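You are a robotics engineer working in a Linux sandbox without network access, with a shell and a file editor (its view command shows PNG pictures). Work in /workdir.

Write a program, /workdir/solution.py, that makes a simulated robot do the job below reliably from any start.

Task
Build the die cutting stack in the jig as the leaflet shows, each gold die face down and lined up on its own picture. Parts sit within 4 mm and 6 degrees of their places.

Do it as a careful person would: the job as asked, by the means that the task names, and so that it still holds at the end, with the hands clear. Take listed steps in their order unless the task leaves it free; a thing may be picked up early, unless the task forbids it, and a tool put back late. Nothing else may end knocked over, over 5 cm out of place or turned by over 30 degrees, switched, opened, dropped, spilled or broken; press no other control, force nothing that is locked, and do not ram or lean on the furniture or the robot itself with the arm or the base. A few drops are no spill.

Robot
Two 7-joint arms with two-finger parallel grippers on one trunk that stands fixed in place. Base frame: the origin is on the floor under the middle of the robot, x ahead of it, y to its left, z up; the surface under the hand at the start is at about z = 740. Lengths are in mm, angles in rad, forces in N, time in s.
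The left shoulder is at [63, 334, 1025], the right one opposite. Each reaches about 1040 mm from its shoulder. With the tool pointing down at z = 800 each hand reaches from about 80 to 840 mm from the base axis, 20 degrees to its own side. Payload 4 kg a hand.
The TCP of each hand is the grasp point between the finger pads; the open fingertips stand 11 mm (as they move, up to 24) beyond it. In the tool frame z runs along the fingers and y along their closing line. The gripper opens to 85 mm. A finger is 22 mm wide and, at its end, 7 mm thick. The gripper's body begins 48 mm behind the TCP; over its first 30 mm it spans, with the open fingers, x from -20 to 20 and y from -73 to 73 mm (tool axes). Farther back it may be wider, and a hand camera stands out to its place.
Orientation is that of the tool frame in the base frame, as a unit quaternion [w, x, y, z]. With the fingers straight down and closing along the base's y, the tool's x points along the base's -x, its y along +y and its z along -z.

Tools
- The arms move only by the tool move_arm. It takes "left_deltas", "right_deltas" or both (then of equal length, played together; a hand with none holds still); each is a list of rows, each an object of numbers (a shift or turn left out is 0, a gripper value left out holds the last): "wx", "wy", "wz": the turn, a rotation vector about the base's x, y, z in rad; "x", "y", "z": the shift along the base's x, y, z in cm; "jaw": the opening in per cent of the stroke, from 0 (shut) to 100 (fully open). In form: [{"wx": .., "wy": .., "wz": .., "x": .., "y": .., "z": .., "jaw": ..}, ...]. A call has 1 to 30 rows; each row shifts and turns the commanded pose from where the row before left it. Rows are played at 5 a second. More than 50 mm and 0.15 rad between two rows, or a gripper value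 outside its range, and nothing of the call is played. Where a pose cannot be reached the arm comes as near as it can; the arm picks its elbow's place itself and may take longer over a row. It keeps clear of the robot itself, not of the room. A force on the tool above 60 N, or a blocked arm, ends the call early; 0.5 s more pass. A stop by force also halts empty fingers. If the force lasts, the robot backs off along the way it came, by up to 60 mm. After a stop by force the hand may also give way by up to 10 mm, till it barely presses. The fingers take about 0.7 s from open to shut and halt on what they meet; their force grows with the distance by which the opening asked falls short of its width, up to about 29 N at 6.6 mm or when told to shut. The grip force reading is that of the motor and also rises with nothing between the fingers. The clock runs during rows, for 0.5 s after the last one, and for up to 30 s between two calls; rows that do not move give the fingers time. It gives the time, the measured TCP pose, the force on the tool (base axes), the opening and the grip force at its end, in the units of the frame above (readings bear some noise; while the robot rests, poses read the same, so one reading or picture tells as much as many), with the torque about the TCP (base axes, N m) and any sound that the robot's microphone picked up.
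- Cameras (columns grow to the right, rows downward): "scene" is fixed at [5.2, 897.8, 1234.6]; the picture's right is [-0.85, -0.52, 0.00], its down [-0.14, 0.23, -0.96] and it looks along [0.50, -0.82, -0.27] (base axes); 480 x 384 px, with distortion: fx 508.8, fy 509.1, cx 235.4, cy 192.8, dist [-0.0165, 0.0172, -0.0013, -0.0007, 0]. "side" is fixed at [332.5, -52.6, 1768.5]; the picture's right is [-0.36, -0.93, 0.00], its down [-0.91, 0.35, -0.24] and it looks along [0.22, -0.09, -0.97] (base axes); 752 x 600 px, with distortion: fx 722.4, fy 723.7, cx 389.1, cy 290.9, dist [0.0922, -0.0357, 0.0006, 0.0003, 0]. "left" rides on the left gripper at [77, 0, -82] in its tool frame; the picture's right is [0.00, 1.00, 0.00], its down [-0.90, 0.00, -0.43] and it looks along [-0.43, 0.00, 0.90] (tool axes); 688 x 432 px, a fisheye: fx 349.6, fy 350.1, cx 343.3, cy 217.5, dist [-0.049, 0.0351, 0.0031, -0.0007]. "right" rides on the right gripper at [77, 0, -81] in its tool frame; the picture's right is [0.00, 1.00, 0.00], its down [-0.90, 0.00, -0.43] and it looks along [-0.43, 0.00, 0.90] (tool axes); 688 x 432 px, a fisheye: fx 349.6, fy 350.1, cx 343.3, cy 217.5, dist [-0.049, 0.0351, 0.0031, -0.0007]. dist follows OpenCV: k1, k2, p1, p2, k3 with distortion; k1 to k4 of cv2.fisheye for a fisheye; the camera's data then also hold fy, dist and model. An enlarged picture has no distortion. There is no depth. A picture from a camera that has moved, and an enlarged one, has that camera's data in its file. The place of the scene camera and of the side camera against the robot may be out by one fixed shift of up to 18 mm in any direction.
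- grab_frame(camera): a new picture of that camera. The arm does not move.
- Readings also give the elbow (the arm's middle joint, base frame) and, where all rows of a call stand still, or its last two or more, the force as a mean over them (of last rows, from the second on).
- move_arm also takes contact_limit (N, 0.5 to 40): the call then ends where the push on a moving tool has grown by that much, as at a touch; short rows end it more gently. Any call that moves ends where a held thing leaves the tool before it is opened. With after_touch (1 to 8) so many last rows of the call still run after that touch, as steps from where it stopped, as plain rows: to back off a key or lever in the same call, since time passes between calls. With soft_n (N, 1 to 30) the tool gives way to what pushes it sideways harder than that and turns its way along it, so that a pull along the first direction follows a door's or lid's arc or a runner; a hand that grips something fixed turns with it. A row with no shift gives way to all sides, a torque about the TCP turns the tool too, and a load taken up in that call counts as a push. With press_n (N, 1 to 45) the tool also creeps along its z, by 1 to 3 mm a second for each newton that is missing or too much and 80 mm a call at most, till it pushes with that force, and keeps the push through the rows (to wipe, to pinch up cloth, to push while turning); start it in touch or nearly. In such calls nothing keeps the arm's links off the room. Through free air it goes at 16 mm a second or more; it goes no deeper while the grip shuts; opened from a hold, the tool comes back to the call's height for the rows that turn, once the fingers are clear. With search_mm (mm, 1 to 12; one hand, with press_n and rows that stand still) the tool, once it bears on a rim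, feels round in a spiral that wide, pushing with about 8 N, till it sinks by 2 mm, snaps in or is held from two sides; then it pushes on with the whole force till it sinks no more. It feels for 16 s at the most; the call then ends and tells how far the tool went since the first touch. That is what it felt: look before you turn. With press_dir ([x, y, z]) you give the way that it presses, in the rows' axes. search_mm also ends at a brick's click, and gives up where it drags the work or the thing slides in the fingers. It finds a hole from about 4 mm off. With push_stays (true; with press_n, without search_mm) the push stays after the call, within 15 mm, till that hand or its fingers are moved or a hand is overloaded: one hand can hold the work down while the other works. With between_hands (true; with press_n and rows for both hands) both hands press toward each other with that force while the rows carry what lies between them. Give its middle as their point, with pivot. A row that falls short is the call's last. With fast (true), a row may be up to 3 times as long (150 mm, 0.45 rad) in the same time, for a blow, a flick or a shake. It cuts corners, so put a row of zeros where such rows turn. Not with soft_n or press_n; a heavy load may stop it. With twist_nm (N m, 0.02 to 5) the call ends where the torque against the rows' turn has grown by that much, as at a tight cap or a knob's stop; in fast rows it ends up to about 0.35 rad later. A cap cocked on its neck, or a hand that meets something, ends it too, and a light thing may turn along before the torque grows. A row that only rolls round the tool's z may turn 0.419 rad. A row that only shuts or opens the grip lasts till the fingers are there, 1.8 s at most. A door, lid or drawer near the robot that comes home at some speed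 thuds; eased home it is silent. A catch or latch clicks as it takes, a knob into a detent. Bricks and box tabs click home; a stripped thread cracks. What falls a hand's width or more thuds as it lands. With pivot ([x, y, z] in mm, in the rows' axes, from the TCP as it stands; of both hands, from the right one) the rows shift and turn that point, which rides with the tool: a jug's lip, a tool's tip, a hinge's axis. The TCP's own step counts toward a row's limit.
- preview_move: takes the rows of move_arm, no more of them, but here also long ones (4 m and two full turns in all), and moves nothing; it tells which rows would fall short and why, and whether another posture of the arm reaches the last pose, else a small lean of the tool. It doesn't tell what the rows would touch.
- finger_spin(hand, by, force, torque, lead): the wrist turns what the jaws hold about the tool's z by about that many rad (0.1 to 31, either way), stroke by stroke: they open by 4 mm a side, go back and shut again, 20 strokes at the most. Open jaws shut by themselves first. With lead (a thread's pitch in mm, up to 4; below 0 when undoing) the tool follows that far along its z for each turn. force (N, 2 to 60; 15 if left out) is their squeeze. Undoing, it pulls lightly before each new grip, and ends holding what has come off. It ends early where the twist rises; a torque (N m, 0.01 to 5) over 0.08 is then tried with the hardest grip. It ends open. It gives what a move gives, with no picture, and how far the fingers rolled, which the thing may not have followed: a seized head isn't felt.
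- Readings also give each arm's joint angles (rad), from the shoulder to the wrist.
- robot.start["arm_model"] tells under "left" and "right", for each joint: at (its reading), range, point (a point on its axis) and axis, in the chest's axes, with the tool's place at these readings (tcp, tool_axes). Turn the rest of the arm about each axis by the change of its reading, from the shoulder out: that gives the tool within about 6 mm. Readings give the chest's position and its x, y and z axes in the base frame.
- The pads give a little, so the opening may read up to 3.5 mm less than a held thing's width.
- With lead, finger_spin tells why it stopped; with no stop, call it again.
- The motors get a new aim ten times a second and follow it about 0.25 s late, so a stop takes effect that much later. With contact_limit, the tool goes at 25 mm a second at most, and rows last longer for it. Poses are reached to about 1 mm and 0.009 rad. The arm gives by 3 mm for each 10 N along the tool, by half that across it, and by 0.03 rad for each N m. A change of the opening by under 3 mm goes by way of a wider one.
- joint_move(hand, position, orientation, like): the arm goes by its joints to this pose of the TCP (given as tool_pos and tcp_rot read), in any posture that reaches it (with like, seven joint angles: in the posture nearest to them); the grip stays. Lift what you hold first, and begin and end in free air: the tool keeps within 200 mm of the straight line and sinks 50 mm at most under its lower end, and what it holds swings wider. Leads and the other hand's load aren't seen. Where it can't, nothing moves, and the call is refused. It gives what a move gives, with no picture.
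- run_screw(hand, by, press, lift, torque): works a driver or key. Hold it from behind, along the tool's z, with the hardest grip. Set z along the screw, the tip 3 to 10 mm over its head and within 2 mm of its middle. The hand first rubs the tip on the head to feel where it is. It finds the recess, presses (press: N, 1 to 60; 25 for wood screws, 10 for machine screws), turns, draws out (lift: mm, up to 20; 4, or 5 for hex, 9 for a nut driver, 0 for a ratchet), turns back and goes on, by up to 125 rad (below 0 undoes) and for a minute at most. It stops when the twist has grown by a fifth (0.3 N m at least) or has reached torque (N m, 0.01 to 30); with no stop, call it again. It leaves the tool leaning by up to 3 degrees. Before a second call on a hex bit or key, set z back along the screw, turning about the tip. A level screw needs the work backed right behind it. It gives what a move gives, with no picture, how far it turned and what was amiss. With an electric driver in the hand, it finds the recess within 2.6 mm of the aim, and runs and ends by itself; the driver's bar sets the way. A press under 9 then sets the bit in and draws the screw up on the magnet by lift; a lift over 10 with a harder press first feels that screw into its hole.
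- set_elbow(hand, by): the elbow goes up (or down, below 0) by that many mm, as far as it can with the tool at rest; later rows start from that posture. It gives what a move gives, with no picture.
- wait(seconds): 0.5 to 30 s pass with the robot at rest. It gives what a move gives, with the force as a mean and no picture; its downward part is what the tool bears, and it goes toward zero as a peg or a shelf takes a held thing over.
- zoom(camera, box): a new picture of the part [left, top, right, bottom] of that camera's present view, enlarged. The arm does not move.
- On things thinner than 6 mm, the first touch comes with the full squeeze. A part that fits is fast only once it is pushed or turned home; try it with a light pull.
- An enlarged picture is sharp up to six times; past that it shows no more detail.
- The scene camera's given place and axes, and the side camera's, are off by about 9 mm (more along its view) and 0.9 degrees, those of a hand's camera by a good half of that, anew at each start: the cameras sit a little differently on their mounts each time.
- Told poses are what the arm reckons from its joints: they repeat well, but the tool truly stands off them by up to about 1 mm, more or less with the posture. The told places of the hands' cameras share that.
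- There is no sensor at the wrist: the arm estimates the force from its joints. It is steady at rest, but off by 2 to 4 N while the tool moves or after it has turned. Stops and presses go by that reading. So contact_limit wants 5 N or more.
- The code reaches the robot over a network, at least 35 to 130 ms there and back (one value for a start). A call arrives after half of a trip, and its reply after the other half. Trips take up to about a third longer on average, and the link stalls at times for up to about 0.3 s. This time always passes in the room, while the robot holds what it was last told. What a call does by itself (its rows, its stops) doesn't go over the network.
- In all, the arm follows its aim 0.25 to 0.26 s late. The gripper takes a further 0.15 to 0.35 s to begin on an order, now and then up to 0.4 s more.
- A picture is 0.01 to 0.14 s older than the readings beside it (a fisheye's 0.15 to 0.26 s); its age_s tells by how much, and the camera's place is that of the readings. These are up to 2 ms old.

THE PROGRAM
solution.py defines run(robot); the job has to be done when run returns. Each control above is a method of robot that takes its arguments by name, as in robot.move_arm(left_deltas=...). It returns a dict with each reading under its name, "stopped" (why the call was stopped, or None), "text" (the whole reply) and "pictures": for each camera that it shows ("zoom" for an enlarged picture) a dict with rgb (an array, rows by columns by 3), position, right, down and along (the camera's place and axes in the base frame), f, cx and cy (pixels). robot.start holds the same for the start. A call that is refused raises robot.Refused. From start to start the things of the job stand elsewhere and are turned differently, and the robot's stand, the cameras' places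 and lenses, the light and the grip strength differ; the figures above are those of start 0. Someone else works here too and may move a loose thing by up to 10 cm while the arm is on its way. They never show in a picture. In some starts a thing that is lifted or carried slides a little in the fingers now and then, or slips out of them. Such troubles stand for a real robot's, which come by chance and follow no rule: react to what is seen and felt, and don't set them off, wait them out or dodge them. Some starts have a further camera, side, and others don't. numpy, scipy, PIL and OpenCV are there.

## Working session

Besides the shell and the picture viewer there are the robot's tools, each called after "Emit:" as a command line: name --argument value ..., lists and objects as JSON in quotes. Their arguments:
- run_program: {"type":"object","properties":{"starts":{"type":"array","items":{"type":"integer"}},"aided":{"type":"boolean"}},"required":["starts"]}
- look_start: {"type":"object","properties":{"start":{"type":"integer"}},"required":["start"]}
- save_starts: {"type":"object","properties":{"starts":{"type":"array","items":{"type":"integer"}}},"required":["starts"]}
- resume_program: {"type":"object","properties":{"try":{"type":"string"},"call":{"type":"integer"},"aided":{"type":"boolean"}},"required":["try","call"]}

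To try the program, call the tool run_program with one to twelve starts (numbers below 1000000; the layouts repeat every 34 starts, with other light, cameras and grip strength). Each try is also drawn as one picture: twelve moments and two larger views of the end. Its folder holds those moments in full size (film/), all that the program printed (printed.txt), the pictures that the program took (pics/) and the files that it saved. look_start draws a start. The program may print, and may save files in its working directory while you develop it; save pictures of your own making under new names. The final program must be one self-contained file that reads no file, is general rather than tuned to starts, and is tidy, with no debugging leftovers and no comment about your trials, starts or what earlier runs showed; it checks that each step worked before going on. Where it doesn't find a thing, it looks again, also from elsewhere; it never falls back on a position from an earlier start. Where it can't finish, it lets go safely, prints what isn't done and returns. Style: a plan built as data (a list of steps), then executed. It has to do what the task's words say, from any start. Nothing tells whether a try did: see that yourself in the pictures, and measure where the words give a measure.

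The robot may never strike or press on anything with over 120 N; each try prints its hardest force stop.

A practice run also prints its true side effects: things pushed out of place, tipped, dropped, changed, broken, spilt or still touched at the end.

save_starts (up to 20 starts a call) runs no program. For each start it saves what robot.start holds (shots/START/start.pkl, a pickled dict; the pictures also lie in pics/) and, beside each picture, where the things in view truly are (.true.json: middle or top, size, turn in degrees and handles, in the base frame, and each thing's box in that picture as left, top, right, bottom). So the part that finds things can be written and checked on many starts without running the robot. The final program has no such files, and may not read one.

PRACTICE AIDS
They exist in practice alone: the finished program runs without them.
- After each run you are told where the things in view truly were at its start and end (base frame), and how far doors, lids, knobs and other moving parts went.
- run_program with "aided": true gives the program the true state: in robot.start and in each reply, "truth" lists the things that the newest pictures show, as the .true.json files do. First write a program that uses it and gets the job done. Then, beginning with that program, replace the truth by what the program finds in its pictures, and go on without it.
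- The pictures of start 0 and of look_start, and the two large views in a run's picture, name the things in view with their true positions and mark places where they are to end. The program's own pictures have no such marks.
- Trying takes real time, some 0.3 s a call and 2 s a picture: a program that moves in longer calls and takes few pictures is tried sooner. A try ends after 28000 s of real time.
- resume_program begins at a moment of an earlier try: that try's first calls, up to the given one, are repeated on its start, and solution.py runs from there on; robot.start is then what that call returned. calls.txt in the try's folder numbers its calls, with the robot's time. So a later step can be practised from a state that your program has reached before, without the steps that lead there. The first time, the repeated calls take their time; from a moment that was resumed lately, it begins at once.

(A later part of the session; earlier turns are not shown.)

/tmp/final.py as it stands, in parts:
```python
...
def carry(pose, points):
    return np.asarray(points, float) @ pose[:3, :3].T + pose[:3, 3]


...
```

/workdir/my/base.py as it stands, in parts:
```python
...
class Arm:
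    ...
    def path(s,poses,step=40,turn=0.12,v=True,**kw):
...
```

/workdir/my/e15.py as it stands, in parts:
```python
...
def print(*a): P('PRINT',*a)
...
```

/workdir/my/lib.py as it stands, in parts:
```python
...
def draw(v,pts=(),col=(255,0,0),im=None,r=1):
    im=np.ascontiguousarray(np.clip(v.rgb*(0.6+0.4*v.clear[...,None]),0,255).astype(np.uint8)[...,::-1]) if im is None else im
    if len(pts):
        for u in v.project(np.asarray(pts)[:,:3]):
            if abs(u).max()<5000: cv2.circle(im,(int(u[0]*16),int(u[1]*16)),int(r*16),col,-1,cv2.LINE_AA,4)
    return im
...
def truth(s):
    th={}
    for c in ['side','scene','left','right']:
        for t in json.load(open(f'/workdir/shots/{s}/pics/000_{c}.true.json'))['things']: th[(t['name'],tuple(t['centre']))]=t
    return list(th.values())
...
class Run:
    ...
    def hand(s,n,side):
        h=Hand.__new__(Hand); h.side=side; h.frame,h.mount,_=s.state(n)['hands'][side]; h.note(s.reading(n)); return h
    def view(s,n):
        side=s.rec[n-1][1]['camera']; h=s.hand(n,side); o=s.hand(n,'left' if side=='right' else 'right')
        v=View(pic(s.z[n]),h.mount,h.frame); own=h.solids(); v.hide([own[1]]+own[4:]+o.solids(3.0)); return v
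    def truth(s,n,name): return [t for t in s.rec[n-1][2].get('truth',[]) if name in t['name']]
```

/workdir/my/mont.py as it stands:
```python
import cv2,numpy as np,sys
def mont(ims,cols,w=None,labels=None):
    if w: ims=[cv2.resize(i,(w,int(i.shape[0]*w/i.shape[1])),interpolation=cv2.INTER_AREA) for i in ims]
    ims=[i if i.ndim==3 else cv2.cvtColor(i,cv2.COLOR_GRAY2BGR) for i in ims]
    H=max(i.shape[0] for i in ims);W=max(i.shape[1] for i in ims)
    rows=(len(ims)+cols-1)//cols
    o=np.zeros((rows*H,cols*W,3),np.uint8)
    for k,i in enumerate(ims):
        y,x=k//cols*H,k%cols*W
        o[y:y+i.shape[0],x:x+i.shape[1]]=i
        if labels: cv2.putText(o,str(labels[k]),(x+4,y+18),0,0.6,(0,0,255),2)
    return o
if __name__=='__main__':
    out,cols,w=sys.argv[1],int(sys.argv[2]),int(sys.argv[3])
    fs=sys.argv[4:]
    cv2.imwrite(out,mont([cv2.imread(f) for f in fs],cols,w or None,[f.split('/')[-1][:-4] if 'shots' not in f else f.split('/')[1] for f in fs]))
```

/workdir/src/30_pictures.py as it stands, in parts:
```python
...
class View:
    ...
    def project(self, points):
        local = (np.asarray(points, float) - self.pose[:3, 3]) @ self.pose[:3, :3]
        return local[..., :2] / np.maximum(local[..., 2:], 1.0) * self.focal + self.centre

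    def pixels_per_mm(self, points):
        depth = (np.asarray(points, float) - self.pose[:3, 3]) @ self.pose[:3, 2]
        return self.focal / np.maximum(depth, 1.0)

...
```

Emit:
run_program --starts '[1,3,5,7,10,13,16,19,22,25,28,31]' --aided true

```text
start 1: the program ran to its end; ended at 329 s after 157 calls; force stops 0; side effects: none; picture: runs/048_start1/film.png
truly, at the start (base frame, mm): green cutting plate middle [710.0, 177.0, 827.0], turned -61.0 degrees; garden topper sheet middle [734.0, 133.0, 826.0], turned -61.0 degrees; wild rose die middle [602.0, -402.0, 776.0], turned -66.0 degrees; butterfly die middle [760.0, -259.0, 776.0], turned -141.0 degrees; tulip die middle [603.0, -330.0, 776.0], turned -66.0 degrees; heart die middle [678.0, -401.0, 776.0], turned -118.0 degrees; teacup die middle [604.0, -258.0, 776.0], turned -56.0 degrees; bow die middle [680.0, -330.0, 776.0], turned -106.0 degrees; bluebird die middle [760.0, -404.0, 776.0], turned -71.0 degrees; oak leaf die middle [680.0, -259.0, 776.0], turned -86.0 degrees; gift tag die middle [761.0, -332.0, 776.0], turned -101.0 degrees; milky shim middle [686.0, 221.0, 827.0], turned -61.0 degrees; green cutting plate middle [662.0, 264.0, 827.0], turned -61.0 degrees; plate rack middle [699.0, 196.0, 759.0], turned -61.0 degrees; die board middle [682.0, -331.0, 758.0], turned -91.0 degrees
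truly, at the end (base frame, mm): green cutting plate middle [733.0, -110.0, 792.0], turned -90.0 degrees; garden topper sheet middle [732.0, -110.0, 793.0], turned -91.0 degrees; wild rose die middle [602.0, -402.0, 776.0], turned -66.0 degrees; butterfly die middle [760.0, -259.0, 776.0], turned -141.0 degrees; tulip die middle [603.0, -330.0, 776.0], turned -66.0 degrees; heart die middle [678.0, -401.0, 776.0], turned -118.0 degrees; teacup die middle [604.0, -258.0, 776.0], turned -56.0 degrees; bow die middle [680.0, -330.0, 776.0], turned -106.0 degrees; bluebird die middle [760.0, -404.0, 776.0], turned -71.0 degrees; oak leaf die middle [680.0, -259.0, 776.0], turned -86.0 degrees; gift tag die middle [761.0, -332.0, 776.0], turned -101.0 degrees; milky shim middle [638.0, 11.0, 784.0], turned 89.0 degrees; green cutting plate middle [664.0, 261.0, 827.0], turned -63.0 degrees

start 3: the program ran to its end; ended at 212 s after 107 calls; force stops 0; side effects: none; picture: runs/048_start3/film.png
truly, at the start (base frame, mm): green cutting plate middle [670.0, 105.0, 827.0], turned -86.0 degrees; garden topper sheet middle [673.0, 55.0, 826.0], turned -86.0 degrees; wild rose die middle [544.0, -449.0, 776.0], turned -79.0 degrees; butterfly die middle [731.0, -345.0, 776.0], turned -154.0 degrees; tulip die middle [562.0, -379.0, 776.0], turned -79.0 degrees; heart die middle [618.0, -465.0, 776.0], turned -131.0 degrees; teacup die middle [579.0, -309.0, 776.0], turned -69.0 degrees; bow die middle [637.0, -397.0, 776.0], turned -119.0 degrees; bluebird die middle [698.0, -487.0, 776.0], turned -84.0 degrees; oak leaf die middle [653.0, -327.0, 776.0], turned -99.0 degrees; gift tag die middle [716.0, -416.0, 776.0], turned -114.0 degrees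; milky shim middle [667.0, 155.0, 827.0], turned -86.0 degrees; green cutting plate middle [663.0, 205.0, 827.0], turned -86.0 degrees; plate rack middle [668.0, 127.0, 759.0], turned -86.0 degrees; die board middle [639.0, -397.0, 758.0], turned -104.0 degrees
truly, at the end (base frame, mm): green cutting plate middle [683.0, -110.0, 792.0], turned -90.0 degrees; garden topper sheet middle [689.0, -86.0, 793.0], turned 132.0 degrees; wild rose die middle [544.0, -449.0, 776.0], turned -79.0 degrees; butterfly die middle [731.0, -345.0, 776.0], turned -154.0 degrees; tulip die middle [562.0, -379.0, 776.0], turned -79.0 degrees; heart die middle [618.0, -465.0, 776.0], turned -131.0 degrees; teacup die middle [579.0, -309.0, 776.0], turned -69.0 degrees; bow die middle [637.0, -397.0, 776.0], turned -119.0 degrees; bluebird die middle [698.0, -487.0, 776.0], turned -84.0 degrees; oak leaf die middle [653.0, -327.0, 776.0], turned -99.0 degrees; gift tag die middle [716.0, -416.0, 776.0], turned -114.0 degrees; milky shim middle [666.0, 155.0, 827.0], turned -86.0 degrees; green cutting plate middle [663.0, 205.0, 827.0], turned -86.0 degrees; die board middle [639.0, -397.0, 758.0], turned -104.0 degrees

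start 5: the program ran to its end; ended at 279 s after 136 calls; force stops 0; side effects: ds shim on the floor; picture: runs/048_start5/film.png
truly, at the start (base frame, mm): green cutting plate middle [619.0, 60.0, 827.0], turned -100.0 degrees; garden topper sheet middle [610.0, 10.0, 826.0], turned -100.0 degrees; wild rose die middle [565.0, -537.0, 776.0], turned -77.0 degrees; butterfly die middle [750.0, -429.0, 776.0], turned -152.0 degrees; tulip die middle [581.0, -467.0, 776.0], turned -77.0 degrees; heart die middle [640.0, -551.0, 776.0], turned -129.0 degrees; teacup die middle [597.0, -397.0, 776.0], turned -67.0 degrees; bow die middle [657.0, -483.0, 776.0], turned -117.0 degrees; bluebird die middle [719.0, -571.0, 776.0], turned -82.0 degrees; oak leaf die middle [671.0, -413.0, 776.0], turned -97.0 degrees; gift tag die middle [736.0, -501.0, 776.0], turned -112.0 degrees; milky shim middle [628.0, 109.0, 827.0], turned -100.0 degrees; green cutting plate middle [636.0, 158.0, 827.0], turned -100.0 degrees; plate rack middle [623.0, 82.0, 759.0], turned -100.0 degrees; die board middle [658.0, -483.0, 758.0], turned -102.0 degrees
truly, at the end (base frame, mm): green cutting plate middle [682.0, -159.0, 792.0], turned -90.0 degrees; garden topper sheet middle [684.0, -159.0, 793.0], turned -90.0 degrees; wild rose die middle [565.0, -537.0, 776.0], turned -77.0 degrees; butterfly die middle [750.0, -429.0, 776.0], turned -152.0 degrees; tulip die middle [581.0, -467.0, 776.0], turned -77.0 degrees; heart die middle [640.0, -551.0, 776.0], turned -129.0 degrees; teacup die middle [597.0, -397.0, 776.0], turned -67.0 degrees; bow die middle [657.0, -483.0, 776.0], turned -117.0 degrees; bluebird die middle [719.0, -571.0, 776.0], turned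 -82.0 degrees; oak leaf die middle [671.0, -413.0, 776.0], turned -97.0 degrees; gift tag die middle [736.0, -501.0, 776.0], turned -112.0 degrees; milky shim middle [207.0, 197.0, 33.0], turned -40.0 degrees; green cutting plate middle [636.0, 159.0, 827.0], turned -100.0 degrees; die board middle [658.0, -483.0, 758.0], turned -102.0 degrees

start 7: the program ran to its end; ended at 213 s after 100 calls; force stops 0; side effects: ds plate0 on the floor; ds plate1 on the floor; picture: runs/048_start7/film.png
truly, at the start (base frame, mm): green cutting plate middle [713.0, 86.0, 827.0], turned -80.0 degrees; garden topper sheet middle [721.0, 36.0, 826.0], turned -80.0 degrees; wild rose die middle [583.0, -547.0, 776.0], turned -47.0 degrees; butterfly die middle [688.0, -361.0, 776.0], turned -122.0 degrees; tulip die middle [561.0, -478.0, 776.0], turned -47.0 degrees; heart die middle [654.0, -522.0, 776.0], turned -99.0 degrees; teacup die middle [540.0, -409.0, 776.0], turned -37.0 degrees; bow die middle [635.0, -454.0, 776.0], turned -87.0 degrees; bluebird die middle [733.0, -499.0, 776.0], turned -52.0 degrees; oak leaf die middle [612.0, -386.0, 776.0], turned -67.0 degrees; gift tag die middle [712.0, -430.0, 776.0], turned -82.0 degrees; milky shim middle [704.0, 135.0, 827.0], turned -80.0 degrees; green cutting plate middle [695.0, 184.0, 827.0], turned -80.0 degrees; die board middle [636.0, -454.0, 758.0], turned -72.0 degrees
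truly, at the end (base frame, mm): green cutting plate middle [292.0, -156.0, 2.0], turned -44.0 degrees; garden topper sheet middle [721.0, 37.0, 826.0], turned -80.0 degrees; wild rose die middle [583.0, -547.0, 776.0], turned -47.0 degrees; butterfly die middle [688.0, -361.0, 776.0], turned -122.0 degrees; tulip die middle [561.0, -478.0, 776.0], turned -47.0 degrees; heart die middle [654.0, -522.0, 776.0], turned -99.0 degrees; teacup die middle [540.0, -409.0, 776.0], turned -37.0 degrees; bow die middle [635.0, -454.0, 776.0], turned -87.0 degrees; bluebird die middle [733.0, -499.0, 776.0], turned -52.0 degrees; oak leaf die middle [612.0, -386.0, 776.0], turned -67.0 degrees; gift tag die middle [712.0, -430.0, 776.0], turned -82.0 degrees; milky shim middle [704.0, 135.0, 827.0], turned -80.0 degrees; green cutting plate middle [354.0, -201.0, 5.0], turned 8.0 degrees; die board middle [636.0, -454.0, 758.0], turned -72.0 degrees

start 10: the program ran to its end; ended at 382 s after 185 calls; force stops 0; side effects: none; picture: runs/048_start10/film.png
truly, at the start (base frame, mm): green cutting plate middle [595.0, 187.0, 827.0], turned -98.0 degrees; garden topper sheet middle [588.0, 138.0, 826.0], turned -98.0 degrees; wild rose die middle [523.0, -371.0, 776.0], turned -91.0 degrees; butterfly die middle [728.0, -312.0, 776.0], turned -166.0 degrees; tulip die middle [555.0, -307.0, 776.0], turned -91.0 degrees; heart die middle [591.0, -403.0, 776.0], turned -143.0 degrees; teacup die middle [588.0, -243.0, 776.0], turned -81.0 degrees; bow die middle [625.0, -341.0, 776.0], turned -131.0 degrees; bluebird die middle [663.0, -442.0, 776.0], turned -96.0 degrees; oak leaf die middle [656.0, -277.0, 776.0], turned -111.0 degrees; gift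 tag die middle [697.0, -378.0, 776.0], turned -126.0 degrees; milky shim middle [603.0, 237.0, 827.0], turned -98.0 degrees; green cutting plate middle [610.0, 286.0, 827.0], turned -98.0 degrees; plate rack middle [599.0, 210.0, 759.0], turned -98.0 degrees; die board middle [626.0, -342.0, 758.0], turned -116.0 degrees
truly, at the end (base frame, mm): green cutting plate middle [634.0, -59.0, 792.0], turned -90.0 degrees; garden topper sheet middle [633.0, -57.0, 793.0], turned -90.0 degrees; wild rose die middle [523.0, -371.0, 776.0], turned -91.0 degrees; butterfly die middle [728.0, -312.0, 776.0], turned -166.0 degrees; tulip die middle [555.0, -307.0, 776.0], turned -91.0 degrees; heart die middle [591.0, -403.0, 776.0], turned -143.0 degrees; teacup die middle [588.0, -243.0, 776.0], turned -81.0 degrees; bow die middle [625.0, -341.0, 776.0], turned -131.0 degrees; bluebird die middle [663.0, -442.0, 776.0], turned -96.0 degrees; oak leaf die middle [656.0, -277.0, 776.0], turned -111.0 degrees; gift tag die middle [697.0, -378.0, 776.0], turned -126.0 degrees; milky shim middle [634.0, -59.0, 794.0], turned -90.0 degrees; green cutting plate middle [520.0, 79.0, 797.0], turned 88.0 degrees; die board middle [626.0, -342.0, 758.0], turned -116.0 degrees; ink cube middle [548.0, -660.0, 750.0], turned -100.0 degrees; plate rack middle [599.0, 210.0, 759.0], turned -98.0 degrees

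start 13: the program ran to its end; ended at 223 s after 107 calls; force stops 0; side effects: none; picture: runs/048_start13/film.png
truly, at the start (base frame, mm): green cutting plate middle [648.0, 39.0, 827.0], turned -81.0 degrees; garden topper sheet middle [656.0, -10.0, 826.0], turned -81.0 degrees; wild rose die middle [575.0, -534.0, 776.0], turned -60.0 degrees; butterfly die middle [720.0, -377.0, 776.0], turned -135.0 degrees; tulip die middle [570.0, -462.0, 776.0], turned -60.0 degrees; heart die middle [650.0, -526.0, 776.0], turned -112.0 degrees; teacup die middle [564.0, -390.0, 776.0], turned -50.0 degrees; bow die middle [647.0, -455.0, 776.0], turned -100.0 degrees; bluebird die middle [732.0, -522.0, 776.0], turned -65.0 degrees; oak leaf die middle [640.0, -384.0, 776.0], turned -80.0 degrees; gift tag die middle [727.0, -449.0, 776.0], turned -95.0 degrees; milky shim middle [640.0, 88.0, 827.0], turned -81.0 degrees; green cutting plate middle [631.0, 138.0, 827.0], turned -81.0 degrees; plate rack middle [644.0, 61.0, 759.0], turned -81.0 degrees; die board middle [648.0, -455.0, 758.0], turned -85.0 degrees
truly, at the end (base frame, mm): green cutting plate middle [683.0, -159.0, 792.0], turned -90.0 degrees; garden topper sheet middle [631.0, 11.0, 790.0], turned -82.0 degrees; wild rose die middle [575.0, -534.0, 776.0], turned -60.0 degrees; butterfly die middle [720.0, -377.0, 776.0], turned -135.0 degrees; tulip die middle [570.0, -462.0, 776.0], turned -60.0 degrees; heart die middle [650.0, -526.0, 776.0], turned -112.0 degrees; teacup die middle [564.0, -390.0, 776.0], turned -50.0 degrees; bow die middle [647.0, -455.0, 776.0], turned -100.0 degrees; bluebird die middle [732.0, -522.0, 776.0], turned -65.0 degrees; oak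 leaf die middle [640.0, -384.0, 776.0], turned -80.0 degrees; gift tag die middle [727.0, -449.0, 776.0], turned -95.0 degrees; milky shim middle [639.0, 90.0, 827.0], turned -80.0 degrees; green cutting plate middle [630.0, 140.0, 827.0], turned -80.0 degrees; die board middle [648.0, -455.0, 758.0], turned -85.0 degrees

start 16: the program ran to its end; ended at 287 s after 136 calls; force stops 0; side effects: none; picture: runs/048_start16/film.png
truly, at the start (base frame, mm): green cutting plate middle [672.0, 140.0, 827.0], turned -103.0 degrees; garden topper sheet middle [661.0, 91.0, 826.0], turned -103.0 degrees; wild rose die middle [575.0, -434.0, 776.0], turned -67.0 degrees; butterfly die middle [736.0, -295.0, 776.0], turned -142.0 degrees; tulip die middle [577.0, -362.0, 776.0], turned -67.0 degrees; heart die middle [650.0, -434.0, 776.0], turned -119.0 degrees; teacup die middle [580.0, -290.0, 776.0], turned -57.0 degrees; bow die middle [655.0, -364.0, 776.0], turned -107.0 degrees; bluebird die middle [732.0, -440.0, 776.0], turned -72.0 degrees; oak leaf die middle [656.0, -293.0, 776.0], turned -87.0 degrees; gift tag die middle [735.0, -367.0, 776.0], turned -102.0 degrees; milky shim middle [683.0, 189.0, 827.0], turned -103.0 degrees; green cutting plate middle [694.0, 238.0, 827.0], turned -103.0 degrees; die board middle [656.0, -364.0, 758.0], turned -92.0 degrees
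truly, at the end (base frame, mm): green cutting plate middle [683.0, -60.0, 792.0], turned -90.0 degrees; garden topper sheet middle [683.0, -59.0, 793.0], turned -90.0 degrees; wild rose die middle [575.0, -434.0, 776.0], turned -67.0 degrees; butterfly die middle [736.0, -295.0, 776.0], turned -142.0 degrees; tulip die middle [577.0, -362.0, 776.0], turned -67.0 degrees; heart die middle [650.0, -434.0, 776.0], turned -119.0 degrees; teacup die middle [580.0, -290.0, 776.0], turned -57.0 degrees; bow die middle [655.0, -364.0, 776.0], turned -107.0 degrees; bluebird die middle [732.0, -440.0, 776.0], turned -72.0 degrees; oak leaf die middle [656.0, -293.0, 776.0], turned -87.0 degrees; gift tag die middle [735.0, -367.0, 776.0], turned -102.0 degrees; milky shim middle [574.0, 36.0, 801.0], turned 77.0 degrees; green cutting plate middle [694.0, 238.0, 827.0], turned -103.0 degrees; die board middle [656.0, -364.0, 758.0], turned -92.0 degrees

start 19: the program ran to its end; ended at 330 s after 159 calls; force stops 0; side effects: none; picture: runs/048_start19/film.png
truly, at the start (base frame, mm): green cutting plate middle [675.0, 155.0, 827.0], turned -98.0 degrees; garden topper sheet middle [667.0, 105.0, 826.0], turned -98.0 degrees; wild rose die middle [572.0, -469.0, 776.0], turned -88.0 degrees; butterfly die middle [774.0, -398.0, 776.0], turned -163.0 degrees; tulip die middle [601.0, -403.0, 776.0], turned -88.0 degrees; heart die middle [642.0, -497.0, 776.0], turned -140.0 degrees; teacup die middle [630.0, -337.0, 776.0], turned -78.0 degrees; bow die middle [672.0, -433.0, 776.0], turned -128.0 degrees; bluebird die middle [716.0, -532.0, 776.0], turned -93.0 degrees; oak leaf die middle [700.0, -367.0, 776.0], turned -108.0 degrees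; gift tag die middle [746.0, -466.0, 776.0], turned -123.0 degrees; milky shim middle [682.0, 204.0, 827.0], turned -98.0 degrees; green cutting plate middle [689.0, 254.0, 827.0], turned -98.0 degrees; die board middle [673.0, -434.0, 758.0], turned -113.0 degrees; plate rack middle [678.0, 177.0, 759.0], turned -98.0 degrees
truly, at the end (base frame, mm): green cutting plate middle [684.0, -110.0, 792.0], turned -90.0 degrees; garden topper sheet middle [684.0, -106.0, 793.0], turned -90.0 degrees; wild rose die middle [572.0, -469.0, 776.0], turned -88.0 degrees; butterfly die middle [774.0, -398.0, 776.0], turned -163.0 degrees; tulip die middle [601.0, -403.0, 776.0], turned -88.0 degrees; heart die middle [642.0, -497.0, 776.0], turned -140.0 degrees; teacup die middle [630.0, -337.0, 776.0], turned -78.0 degrees; bow die middle [672.0, -433.0, 776.0], turned -128.0 degrees; bluebird die middle [716.0, -532.0, 776.0], turned -93.0 degrees; oak leaf die middle [700.0, -367.0, 776.0], turned -108.0 degrees; gift tag die middle [746.0, -466.0, 776.0], turned -123.0 degrees; milky shim middle [684.0, -109.0, 794.0], turned -90.0 degrees; green cutting plate middle [689.0, 254.0, 827.0], turned -98.0 degrees; die board middle [673.0, -434.0, 758.0], turned -113.0 degrees

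start 22: the program ran to its end; ended at 362 s after 165 calls; force stops 0; side effects: none; picture: runs/048_start22/film.png
truly, at the start (base frame, mm): green cutting plate middle [599.0, 152.0, 827.0], turned -94.0 degrees; garden topper sheet middle [596.0, 102.0, 826.0], turned -94.0 degrees; wild rose die middle [410.0, -422.0, 776.0], turned -81.0 degrees; butterfly die middle [601.0, -327.0, 776.0], turned -156.0 degrees; tulip die middle [430.0, -353.0, 776.0], turned -81.0 degrees; heart die middle [483.0, -441.0, 776.0], turned -133.0 degrees; teacup die middle [451.0, -284.0, 776.0], turned -71.0 degrees; bow die middle [505.0, -374.0, 776.0], turned -121.0 degrees; bluebird die middle [561.0, -467.0, 776.0], turned -86.0 degrees; oak leaf die middle [524.0, -305.0, 776.0], turned -101.0 degrees; gift tag die middle [582.0, -397.0, 776.0], turned -116.0 degrees; milky shim middle [603.0, 202.0, 827.0], turned -94.0 degrees; green cutting plate middle [606.0, 252.0, 827.0], turned -94.0 degrees; die board middle [506.0, -375.0, 758.0], turned -106.0 degrees; plate rack middle [601.0, 175.0, 759.0], turned -94.0 degrees; ink cube middle [498.0, -660.0, 750.0], turned -100.0 degrees
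truly, at the end (base frame, mm): green cutting plate middle [583.0, -59.0, 792.0], turned -90.0 degrees; garden topper sheet middle [584.0, -58.0, 793.0], turned -90.0 degrees; wild rose die middle [410.0, -422.0, 776.0], turned -81.0 degrees; butterfly die middle [601.0, -327.0, 776.0], turned -156.0 degrees; tulip die middle [430.0, -353.0, 776.0], turned -81.0 degrees; heart die middle [483.0, -441.0, 776.0], turned -133.0 degrees; teacup die middle [451.0, -284.0, 776.0], turned -71.0 degrees; bow die middle [505.0, -374.0, 776.0], turned -121.0 degrees; bluebird die middle [561.0, -467.0, 776.0], turned -86.0 degrees; oak leaf die middle [524.0, -305.0, 776.0], turned -101.0 degrees; gift tag die middle [582.0, -397.0, 776.0], turned -116.0 degrees; milky shim middle [583.0, -59.0, 794.0], turned -90.0 degrees; green cutting plate middle [538.0, 56.0, 800.0], turned 82.0 degrees; die board middle [506.0, -375.0, 758.0], turned -106.0 degrees; ink cube middle [498.0, -660.0, 750.0], turned -100.0 degrees

start 25: the program ran to its end; ended at 330 s after 157 calls; force stops 0; side effects: ds shim on the floor; picture: runs/048_start25/film.png
truly, at the start (base frame, mm): green cutting plate middle [611.0, 272.0, 827.0], turned -60.0 degrees; garden topper sheet middle [636.0, 228.0, 826.0], turned -60.0 degrees; wild rose die middle [523.0, -322.0, 776.0], turned -68.0 degrees; butterfly die middle [687.0, -185.0, 776.0], turned -143.0 degrees; tulip die middle [527.0, -250.0, 776.0], turned -68.0 degrees; heart die middle [599.0, -324.0, 776.0], turned -120.0 degrees; teacup die middle [531.0, -178.0, 776.0], turned -58.0 degrees; bow die middle [604.0, -253.0, 776.0], turned -108.0 degrees; bluebird die middle [681.0, -330.0, 776.0], turned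 -73.0 degrees; oak leaf die middle [607.0, -182.0, 776.0], turned -88.0 degrees; gift tag die middle [685.0, -258.0, 776.0], turned -103.0 degrees; milky shim middle [586.0, 315.0, 827.0], turned -60.0 degrees; green cutting plate middle [561.0, 359.0, 827.0], turned -60.0 degrees; die board middle [606.0, -254.0, 758.0], turned -93.0 degrees; plate rack middle [600.0, 291.0, 759.0], turned -60.0 degrees; die stack leaflet middle [848.0, -5.0, 873.0], turned -90.0 degrees
truly, at the end (base frame, mm): green cutting plate middle [583.0, -9.0, 792.0], turned -90.0 degrees; garden topper sheet middle [584.0, -9.0, 793.0], turned -90.0 degrees; wild rose die middle [523.0, -322.0, 776.0], turned -68.0 degrees; butterfly die middle [687.0, -185.0, 776.0], turned -143.0 degrees; tulip die middle [527.0, -250.0, 776.0], turned -68.0 degrees; heart die middle [599.0, -324.0, 776.0], turned -120.0 degrees; teacup die middle [531.0, -178.0, 776.0], turned -58.0 degrees; bow die middle [604.0, -253.0, 776.0], turned -108.0 degrees; bluebird die middle [681.0, -330.0, 776.0], turned -73.0 degrees; oak leaf die middle [607.0, -182.0, 776.0], turned -88.0 degrees; gift tag die middle [685.0, -258.0, 776.0], turned -103.0 degrees; milky shim middle [394.0, 225.0, 0.0], turned -34.0 degrees; green cutting plate middle [561.0, 359.0, 827.0], turned -60.0 degrees; ink cube middle [498.0, -610.0, 750.0], turned -100.0 degrees; plate rack middle [600.0, 291.0, 759.0], turned -60.0 degrees; sequin tin middle [608.0, -605.0, 751.0], turned -90.0 degrees

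start 28: the program ran to its end; ended at 188 s after 100 calls; force stops 0; side effects: ds plate1 on the floor; ds plate0 was dropped, not set down; ds plate1 was dropped, not set down; picture: runs/048_start28/film.png
truly, at the start (base frame, mm): green cutting plate middle [543.0, 299.0, 827.0], turned -101.0 degrees; garden topper sheet middle [533.0, 250.0, 826.0], turned -101.0 degrees; wild rose die middle [461.0, -348.0, 776.0], turned -74.0 degrees; butterfly die middle [638.0, -229.0, 776.0], turned -149.0 degrees; tulip die middle [472.0, -277.0, 776.0], turned -74.0 degrees; heart die middle [536.0, -358.0, 776.0], turned -126.0 degrees; teacup die middle [484.0, -206.0, 776.0], turned -64.0 degrees; bow die middle [549.0, -288.0, 776.0], turned -114.0 degrees; bluebird die middle [617.0, -373.0, 776.0], turned -79.0 degrees; oak leaf die middle [559.0, -218.0, 776.0], turned -94.0 degrees; gift tag die middle [629.0, -301.0, 776.0], turned -109.0 degrees; milky shim middle [552.0, 348.0, 827.0], turned -101.0 degrees; green cutting plate middle [561.0, 397.0, 827.0], turned -101.0 degrees; plate rack middle [547.0, 321.0, 759.0], turned -101.0 degrees; die board middle [550.0, -289.0, 758.0], turned -99.0 degrees; die stack leaflet middle [835.0, 19.0, 873.0], turned -94.0 degrees
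truly, at the end (base frame, mm): green cutting plate middle [565.0, 111.0, 783.0], turned 88.0 degrees; garden topper sheet middle [533.0, 246.0, 826.0], turned 79.0 degrees; wild rose die middle [461.0, -348.0, 776.0], turned -74.0 degrees; butterfly die middle [638.0, -229.0, 776.0], turned -149.0 degrees; tulip die middle [472.0, -277.0, 776.0], turned -74.0 degrees; heart die middle [536.0, -358.0, 776.0], turned -126.0 degrees; teacup die middle [484.0, -206.0, 776.0], turned -64.0 degrees; bow die middle [549.0, -288.0, 776.0], turned -114.0 degrees; bluebird die middle [617.0, -373.0, 776.0], turned -79.0 degrees; oak leaf die middle [559.0, -218.0, 776.0], turned -94.0 degrees; gift tag die middle [629.0, -301.0, 776.0], turned -109.0 degrees; milky shim middle [552.0, 343.0, 827.0], turned 79.0 degrees; green cutting plate middle [657.0, 599.0, 2.0], turned -6.0 degrees; plate rack middle [547.0, 321.0, 759.0], turned -101.0 degrees; ink cube middle [498.0, -610.0, 750.0], turned -100.0 degrees; die board middle [550.0, -289.0, 758.0], turned -99.0 degrees

start 31: the program ran to its end; ended at 271 s after 135 calls; force stops 0; side effects: none; picture: runs/048_start31/film.png
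truly, at the start (base frame, mm): green cutting plate middle [565.0, 143.0, 827.0], turned -122.0 degrees; garden topper sheet middle [539.0, 101.0, 826.0], turned -122.0 degrees; wild rose die middle [582.0, -490.0, 776.0], turned -65.0 degrees; butterfly die middle [738.0, -344.0, 776.0], turned -140.0 degrees; tulip die middle [582.0, -418.0, 776.0], turned -65.0 degrees; heart die middle [657.0, -487.0, 776.0], turned -117.0 degrees; teacup die middle [582.0, -346.0, 776.0], turned -55.0 degrees; bow die middle [659.0, -417.0, 776.0], turned -105.0 degrees; bluebird die middle [739.0, -489.0, 776.0], turned -70.0 degrees; oak leaf die middle [658.0, -345.0, 776.0], turned -85.0 degrees; gift tag die middle [740.0, -417.0, 776.0], turned -100.0 degrees; milky shim middle [591.0, 186.0, 827.0], turned -122.0 degrees; green cutting plate middle [618.0, 228.0, 827.0], turned -122.0 degrees; plate rack middle [577.0, 162.0, 759.0], turned -122.0 degrees; die board middle [660.0, -417.0, 758.0], turned -90.0 degrees
truly, at the end (base frame, mm): green cutting plate middle [633.0, -109.0, 792.0], turned -90.0 degrees; garden topper sheet middle [632.0, -108.0, 793.0], turned -90.0 degrees; wild rose die middle [582.0, -490.0, 776.0], turned -65.0 degrees; butterfly die middle [738.0, -344.0, 776.0], turned -140.0 degrees; tulip die middle [582.0, -418.0, 776.0], turned -65.0 degrees; heart die middle [657.0, -487.0, 776.0], turned -117.0 degrees; teacup die middle [582.0, -346.0, 776.0], turned -55.0 degrees; bow die middle [659.0, -417.0, 776.0], turned -105.0 degrees; bluebird die middle [739.0, -489.0, 776.0], turned -70.0 degrees; oak leaf die middle [658.0, -345.0, 776.0], turned -85.0 degrees; gift tag die middle [740.0, -417.0, 776.0], turned -100.0 degrees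; milky shim middle [636.0, 189.0, 846.0], turned -122.0 degrees; green cutting plate middle [618.0, 228.0, 827.0], turned -122.0 degrees; die board middle [660.0, -417.0, 758.0], turned -90.0 degrees
```

```bash
cd /workdir && cat > my/t.py <<'E'
import sys; sys.path.insert(0,'my')
from lib import *
fs=[]
for d in sorted(glob.glob('runs/048_*'),key=lambda d:int(d.split('start')[1])):
    R=Run(d[5:]); L=[l.strip() for l in open(d+'/log.txt') if l.startswith(('PART','DROP'))]
    name=' '.join(L[0].split()[2:]).split()[0]
    zs=sorted(R.z); T={}
    for n in zs[-6:]:
        for t in R.truth(n,name): T[tuple(t['centre'])]=(t['yaw'],t['tilt'],t['foot_top_z'])
    J=R.hand(zs[-1],'left').frame
    print(d[9:],L,[(np.round(carry(inv(J),c)).tolist(),v) for c,v in T.items()])
    fs.append(R.z[zs[-5]])
ims=[cv2.resize(cv2.imread(f),(400,400),interpolation=cv2.INTER_AREA) for f in fs]
cv2.imwrite('my/o.jpg',np.vstack([np.hstack(ims[i:i+4]) for i in (0,4,8)]))
E
python3 my/t.py
```

```text
start1 ['PART 2 milky shim', 'DROP lift 2', 'DROP turn 11 20'] [([-95.0, 121.0, -6.0], (89.0, 145, [740.0, 829.0]))]
start3 ['PART 1 topper sheet', 'DROP turn 7 18'] [([6.0, 24.0, 4.0], (132.0, 180, [793.0, 794.0]))]
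start5 ['PART 2 milky shim', 'DROP turn 0 18'] [([-476.0, 356.0, -757.0], (-40.0, 163, [0.0, 66.0]))]
start7 ['PART 0 green plate', 'DROP turn 13 19', 'DROP turn 4 18'] [([-391.0, 4.0, -789.0], (-44.0, 180, [0.0, 3.0])), ([-329.0, -41.0, -786.0], (8.0, 180, [3.0, 6.0]))]
start10 ['PART 3 green plate', 'DROP turn 7 18'] [([2.0, 2.0, 1.0], (-90.0, 0, [790.0, 793.0])), ([-112.0, 140.0, 6.0], (88.0, 167, [777.0, 817.0]))]
start13 ['PART 1 topper sheet', 'DROP turn 0 19'] [([-52.0, 170.0, 1.0], (-82.0, 14, [770.0, 809.0]))]
start16 ['PART 2 milky shim', 'DROP turn 7 18'] [([-109.0, 96.0, 11.0], (77.0, 129, [740.0, 861.0]))]
start19 ['PART 3 green plate'] [([1.0, 0.0, 2.0], (-90.0, 0, [790.0, 793.0])), ([6.0, 364.0, 37.0], (-98.0, 88, [750.0, 905.0]))]
start22 ['PART 3 green plate', 'DROP turn 6 18'] [([0.0, 1.0, 3.0], (-90.0, 0, [790.0, 793.0])), ([-45.0, 116.0, 11.0], (82.0, 165, [778.0, 822.0]))]
start25 ['PART 2 milky shim', 'DROP lift 2', 'DROP turn 5 20'] [([-189.0, 235.0, -790.0], (-34.0, 0, [0.0, 1.0]))]
start28 ['PART 0 green plate', 'DROP turn 9 18', 'DROP turn 0 18'] [([-18.0, 122.0, -7.0], (88.0, 161, [739.0, 826.0])), ([71.0, 611.0, -788.0], (-6.0, 180, [0.0, 3.0]))]
start31 ['PART 2 milky shim', 'DROP lift 1'] [([2.0, 300.0, 56.0], (-122.0, 67, [775.0, 918.0]))]
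```

View /workdir/my/o.jpg

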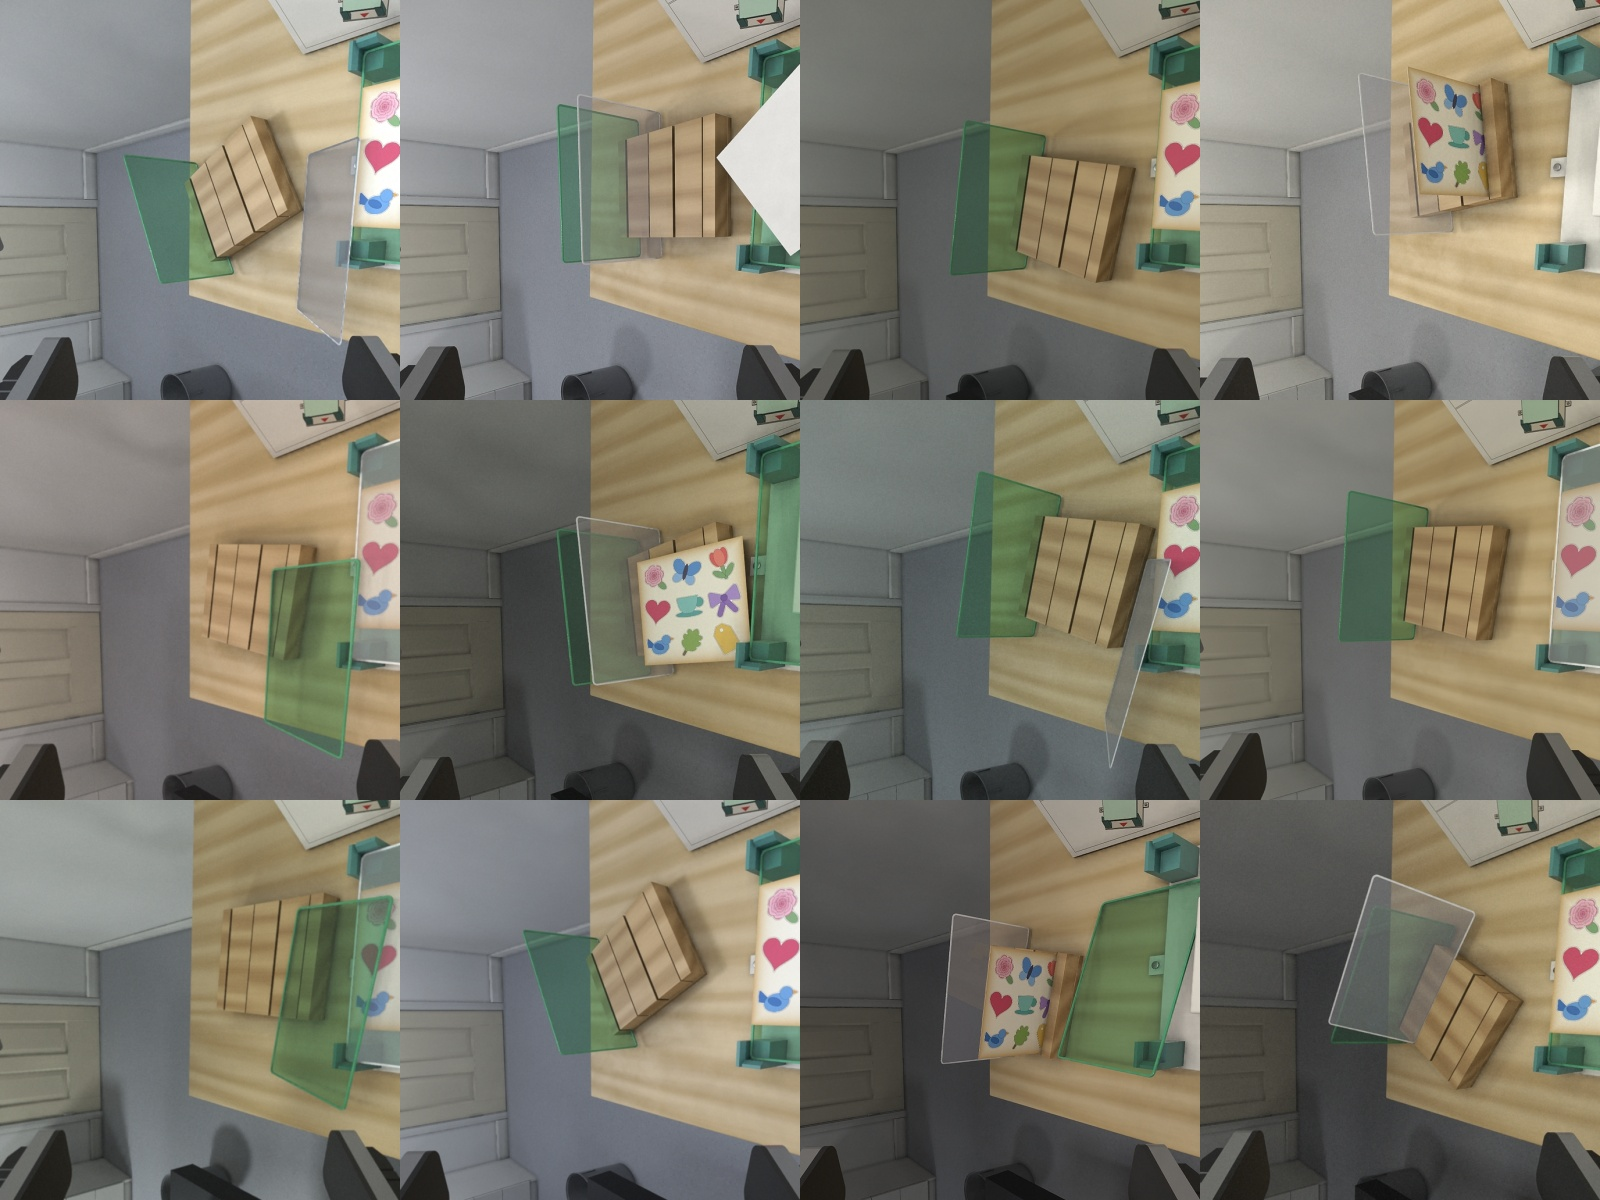

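```bash
cd /workdir; sed -n '/PART/,$p' runs/048_start19/log.txt | awk '{c[$1]++; if (c[$1]<=3) print}'; grep -n DEBUG src/44_flat.py
```

```text
PART 3 green plate
  131 standing green plate [  6.32 365.47  37.37] [1.   0.1  1.   0.97 1.   0.97] False
  131 standing green plate [ 46.49 359.49  37.43] [0.83 0.07 0.   0.   0.53 0.  ] False
  131 standing green plate [-48.79 369.96  37.53] [0.58 0.57 0.43 0.47 0.   0.  ] False
  135 standing green plate [  7.12 365.16  37.35] [0.99 0.35 1.   0.97 1.   0.97] False
  135 standing green plate [-37.32 371.13  37.46] [0.93 0.07 0.   0.   0.   0.  ] False
  135 standing green plate [ 37.04 360.47  37.48] [0.88 0.08 0.   0.   0.23 0.  ] False
  139 standing green plate [-58.96 438.56  37.82] [0.58 1.   0.13 0.03 0.   0.  ] False
  139 standing green plate [  5.48 365.5   37.42] [1.   0.03 1.   1.   1.   0.93] False
  139 standing green plate [-21.53 438.33  37.77] [0.67 0.96 0.17 0.5  0.1  0.  ] False
  143 standing green plate [  5.76 365.35  37.36] [1.   0.07 1.   1.   1.   0.97] False
  143 standing green plate [ 41.22 360.03  37.41] [0.86 0.07 0.   0.   0.27 0.  ] False
  143 standing green plate [-33.37 370.71  37.48] [0.85 0.07 0.03 0.27 0.   0.  ] False
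  147 standing green plate [  6.82 364.79  37.35] [0.99 0.35 1.   0.97 1.   1.  ] False
  147 standing green plate [-36.15 370.69  37.46] [0.94 0.08 0.07 0.   0.   0.  ] False
  147 standing green plate [ 37.27 360.11  37.47] [0.88 0.21 0.   0.   0.23 0.  ] False
  151 standing green plate [-57.46 439.24  37.77] [0.55 1.   0.1  0.03 0.   0.  ] False
  151 standing green plate [  5.6  365.78  37.42] [1.   0.03 1.   1.   1.   0.97] False
  151 standing green plate [-20.97 438.11  37.8 ] [0.64 0.96 0.33 0.47 0.03 0.  ] False
END 159
44:    DEBUG('standing', part.name, place(fit.values)[:3, 3], shares.ravel(), (shares[0].min() + shares[1:].max(1).min()) / 2 > 0.72 and looks_right(views, part, place(fit.values)))
```

```bash
cd /workdir && cat > my/t.py <<'E'
import sys; sys.path.insert(0,'my')
from lib import *
R=Run('048_start19'); ims=[]
for n in (131,135,139):
    v=R.view(n); u=v.project(np.array([6,365,100.])).astype(int)
    im=draw(v); im=np.pad(im,((150,150),(150,150),(0,0)))[u[1]:u[1]+300,u[0]+50:u[0]+250]
    ims.append(cv2.resize(im,None,fx=2,fy=2,interpolation=cv2.INTER_CUBIC))
    print(n,v.pixels_per_mm(np.array([6,365,115.])))
cv2.imwrite('my/o.jpg',np.hstack(ims))
E
python3 my/t.py; cat src/44_flat.py | sed -n 28,70p
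```

```text
131 1.114147283382686
135 1.1120293928486966
139 1.111023785326532
    return is_green(views, rim[rim[:, 2] > rim[:, 2].max() - 5], np.min) == part.green


def fit_standing(views, part, pose, over_views=np.min):
    """Refines the pose of a part in the rack on its top edge and on the poorer of its sides."""
    edges = rim_edges(part)
    top = edges[edges[:, 1] > part.width / 2 - 1]
    sides = [edges[(edges[:, 4] * way > 0.5) & (edges[:, 1] > -20)] for way in (1, -1)]

    def place(values, k=0):
        return pose @ about((0, part.width / 2, 0), nudge(values))

    fit = fit_edges(views * 3, [model for model in (top, *sides) for _ in views], place,
                    (10, 0.3, 5, 0.1, 3, 0.1), (10, 6, 4, 3, 3),
                    colour_change if part is SHEET else stripe(part.thickness), 2.0)
    shares = fit.shares.reshape(3, -1)
    DEBUG('standing', part.name, place(fit.values)[:3, 3], shares.ravel(), (shares[0].min() + shares[1:].max(1).min()) / 2 > 0.72 and looks_right(views, part, place(fit.values)))
    return Sighting(place(fit.values), (over_views(shares[0]) + shares[1:].max(1).min()) / 2)


def find_standing(views, part, near, radius):
    """The pose of the part of this kind that stands nearest to the jig, or None."""
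    half = part.length / 2
    raster = Raster(shift(near[0], near[1], SLOT_FLOOR + part.width), radius + half, 2.5)
    maps = [raster.edge_maps(view) for view in views]
    rim = segment((-half, 0, 0), (half, 0, 0), 5.0, 4.0)
    beyond = [segment((x * (half + 5), 0, 0), (x * (half + 30), 0, 0), 5.0) for x in (1, -1)]

    def score(yaw):
        on, *past = (np.min([raster.match_edges(m, edges, yaw) for m in maps], 0)
                     for edges in (rim, *beyond))
        return on - 0.7 * np.maximum(np.max(past, 0), 0)

    below_rim = turn(x=90 - RACK_LEAN) @ shift(y=-part.width / 2)
    sightings = [fit_standing(views, part, peak.pose @ below_rim)
                 for peak in raster.peaks(score, np.arange(-66, 67, 1.5), count=8, spacing=35)]
    poses = []
    for pose, share in sorted(sightings, key=lambda sighting: -sighting.share):
        if share > 0.72 and all(abs((inv(other) @ pose)[2, 3]) > 20 for other in poses):
            poses.append(pose)
    return min((pose for pose in poses if looks_right(views, part, pose)),
               key=lambda pose: pose[1, 3], default=None)
```

View /workdir/my/o.jpg

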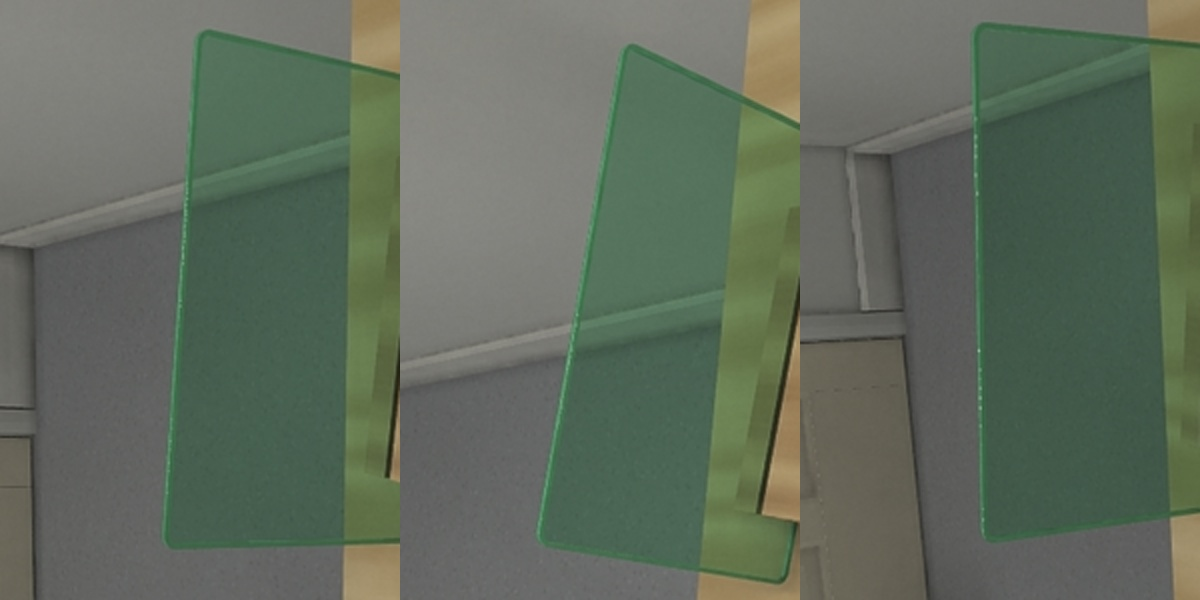

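```bash
cd /workdir && cat > my/marg.py <<'E'
import glob,re,numpy as np,collections,sys
np.set_printoptions(precision=2,suppress=True,linewidth=200)
D=collections.defaultdict(list)
for f in sorted(glob.glob('runs/0*_start*/log.txt')):
    run=f.split('/')[1]
    if int(run[:3])<int(sys.argv[1]): continue
    best={}
    for l in open(f):
        w=l.split()
        if len(w)<3 or not w[0].isdigit(): continue
        br=[np.array(x.split(),float) for x in re.findall(r'\[([-\d. e+]*?)\]',l)]
        tail=l.split(']')[-1].split()
        if w[1]=='standing' and len(br)==2 and len(br[1])==6:
            s=br[1].reshape(3,2); sc=(s[0].mean()+s[1:].max(1).min())/2
            best.setdefault((w[0],w[3]),[]).append((sc,s))
        elif w[1]=='held': D['held '+w[2]].append((float(tail[0]),run,w[0]))
        elif w[1]=='laid': D['laid '+w[3]].append((float(tail[0]),run,w[0]))
        elif w[1]=='sheet': D['sheet'].append((float(tail[0]),run,w[0]))
        elif w[1]=='cal': D['cal med'].append((round(float(np.median(br[2])),2),run,w[0])); D['cal pad'].append((br[2][-1],run,w[0]))
    for (n,p),v in best.items():
        sc,s=max(v,key=lambda x:x[0])
        if len(v)>1: D['find '+p].append((round((s[0].min()+s[1:].max(1).min())/2,2),run,n))
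        else: D['check '+p].append((round(sc,2),run,n))
for k,v in sorted(D.items()):
    v.sort(); seen=[];o=[]
    for a,r,n in v:
        if r not in seen: seen.append(r); o.append(f"{a:.2f}@{r.replace('_start',':')}#{n}")
    print(k,len(v),'med',v[len(v)//2][0],' '.join(o[:12 if 'find' in k else 6]))
E
python3 my/marg.py 32
```

```text
cal med 160 med 0.91 0.83@034:103#18 0.83@046:353#18 0.83@048:22#18 0.85@048:13#31 0.86@034:110#18 0.86@036:212#31
cal pad 160 med 0.99 0.83@036:214#31 0.84@036:220#31 0.87@046:356#31 0.87@046:373#31 0.87@048:16#31 0.87@048:31#31
check plate 299 med 1.0 0.78@032:65#42 0.79@032:62#75 0.83@046:365#327 0.84@034:110#303 0.90@048:19#46 0.92@032:56#313
check sheet 156 med 1.0 0.90@032:61#78 0.90@046:333#80 0.90@046:365#80 0.90@046:367#80 0.91@048:25#71 0.93@032:59#78
check shim 146 med 1.0 0.80@036:213#266 0.82@036:216#266 0.83@043:316#298 0.84@043:309#353 0.84@046:356#281 0.85@035:5#297
find plate 174 med 1.0 0.18@048:10#177 0.34@048:22#149 0.52@048:19#139 0.75@043:323#363 0.82@043:321#311 0.82@048:28#92 0.86@046:365#324 0.90@043:314#314 0.94@034:108#293 0.97@043:319#301 0.97@048:7#92 0.98@032:57#326
find sheet 90 med 1.0 0.70@048:3#99 0.75@048:13#99 0.78@038:6#14 0.98@035:62#73 0.98@043:318#73 0.99@032:66#72 0.99@036:221#73 0.99@043:323#73 0.99@048:22#65 1.00@032:56#72 1.00@032:57#72 1.00@032:59#72
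find shim 107 med 1.0 0.46@048:31#119 0.61@048:19#98 0.72@048:25#141 0.74@048:5#124 0.86@032:63#266 0.86@046:344#352 0.86@048:1#149 0.86@048:16#124 0.90@046:356#275 0.92@036:215#300 0.94@036:223#289 0.94@043:318#272
held left 279 med 1.0 0.91@036:215#343 0.92@046:373#331 0.94@043:317#311 0.94@048:25#47 0.95@046:364#85 0.96@032:60#83
held right 279 med 1.0 0.93@043:319#323 0.94@034:110#283 0.96@032:57#312 0.96@032:61#302 0.96@032:76#276 0.96@035:54#293
laid plate 135 med 0.99 0.51@043:309#56 0.91@036:223#348 0.95@043:316#63 0.97@036:216#319 0.97@043:323#390 0.98@032:63#63
laid shim 73 med 0.99 0.94@046:344#307 0.97@046:365#318 0.98@034:100#282 0.98@034:103#278 0.98@034:110#292 0.98@035:54#302
sheet 211 med 0.94 0.74@032:57#106 0.75@036:215#285 0.76@036:212#99 0.77@034:107#108 0.78@034:101#117 0.79@043:309#147
```

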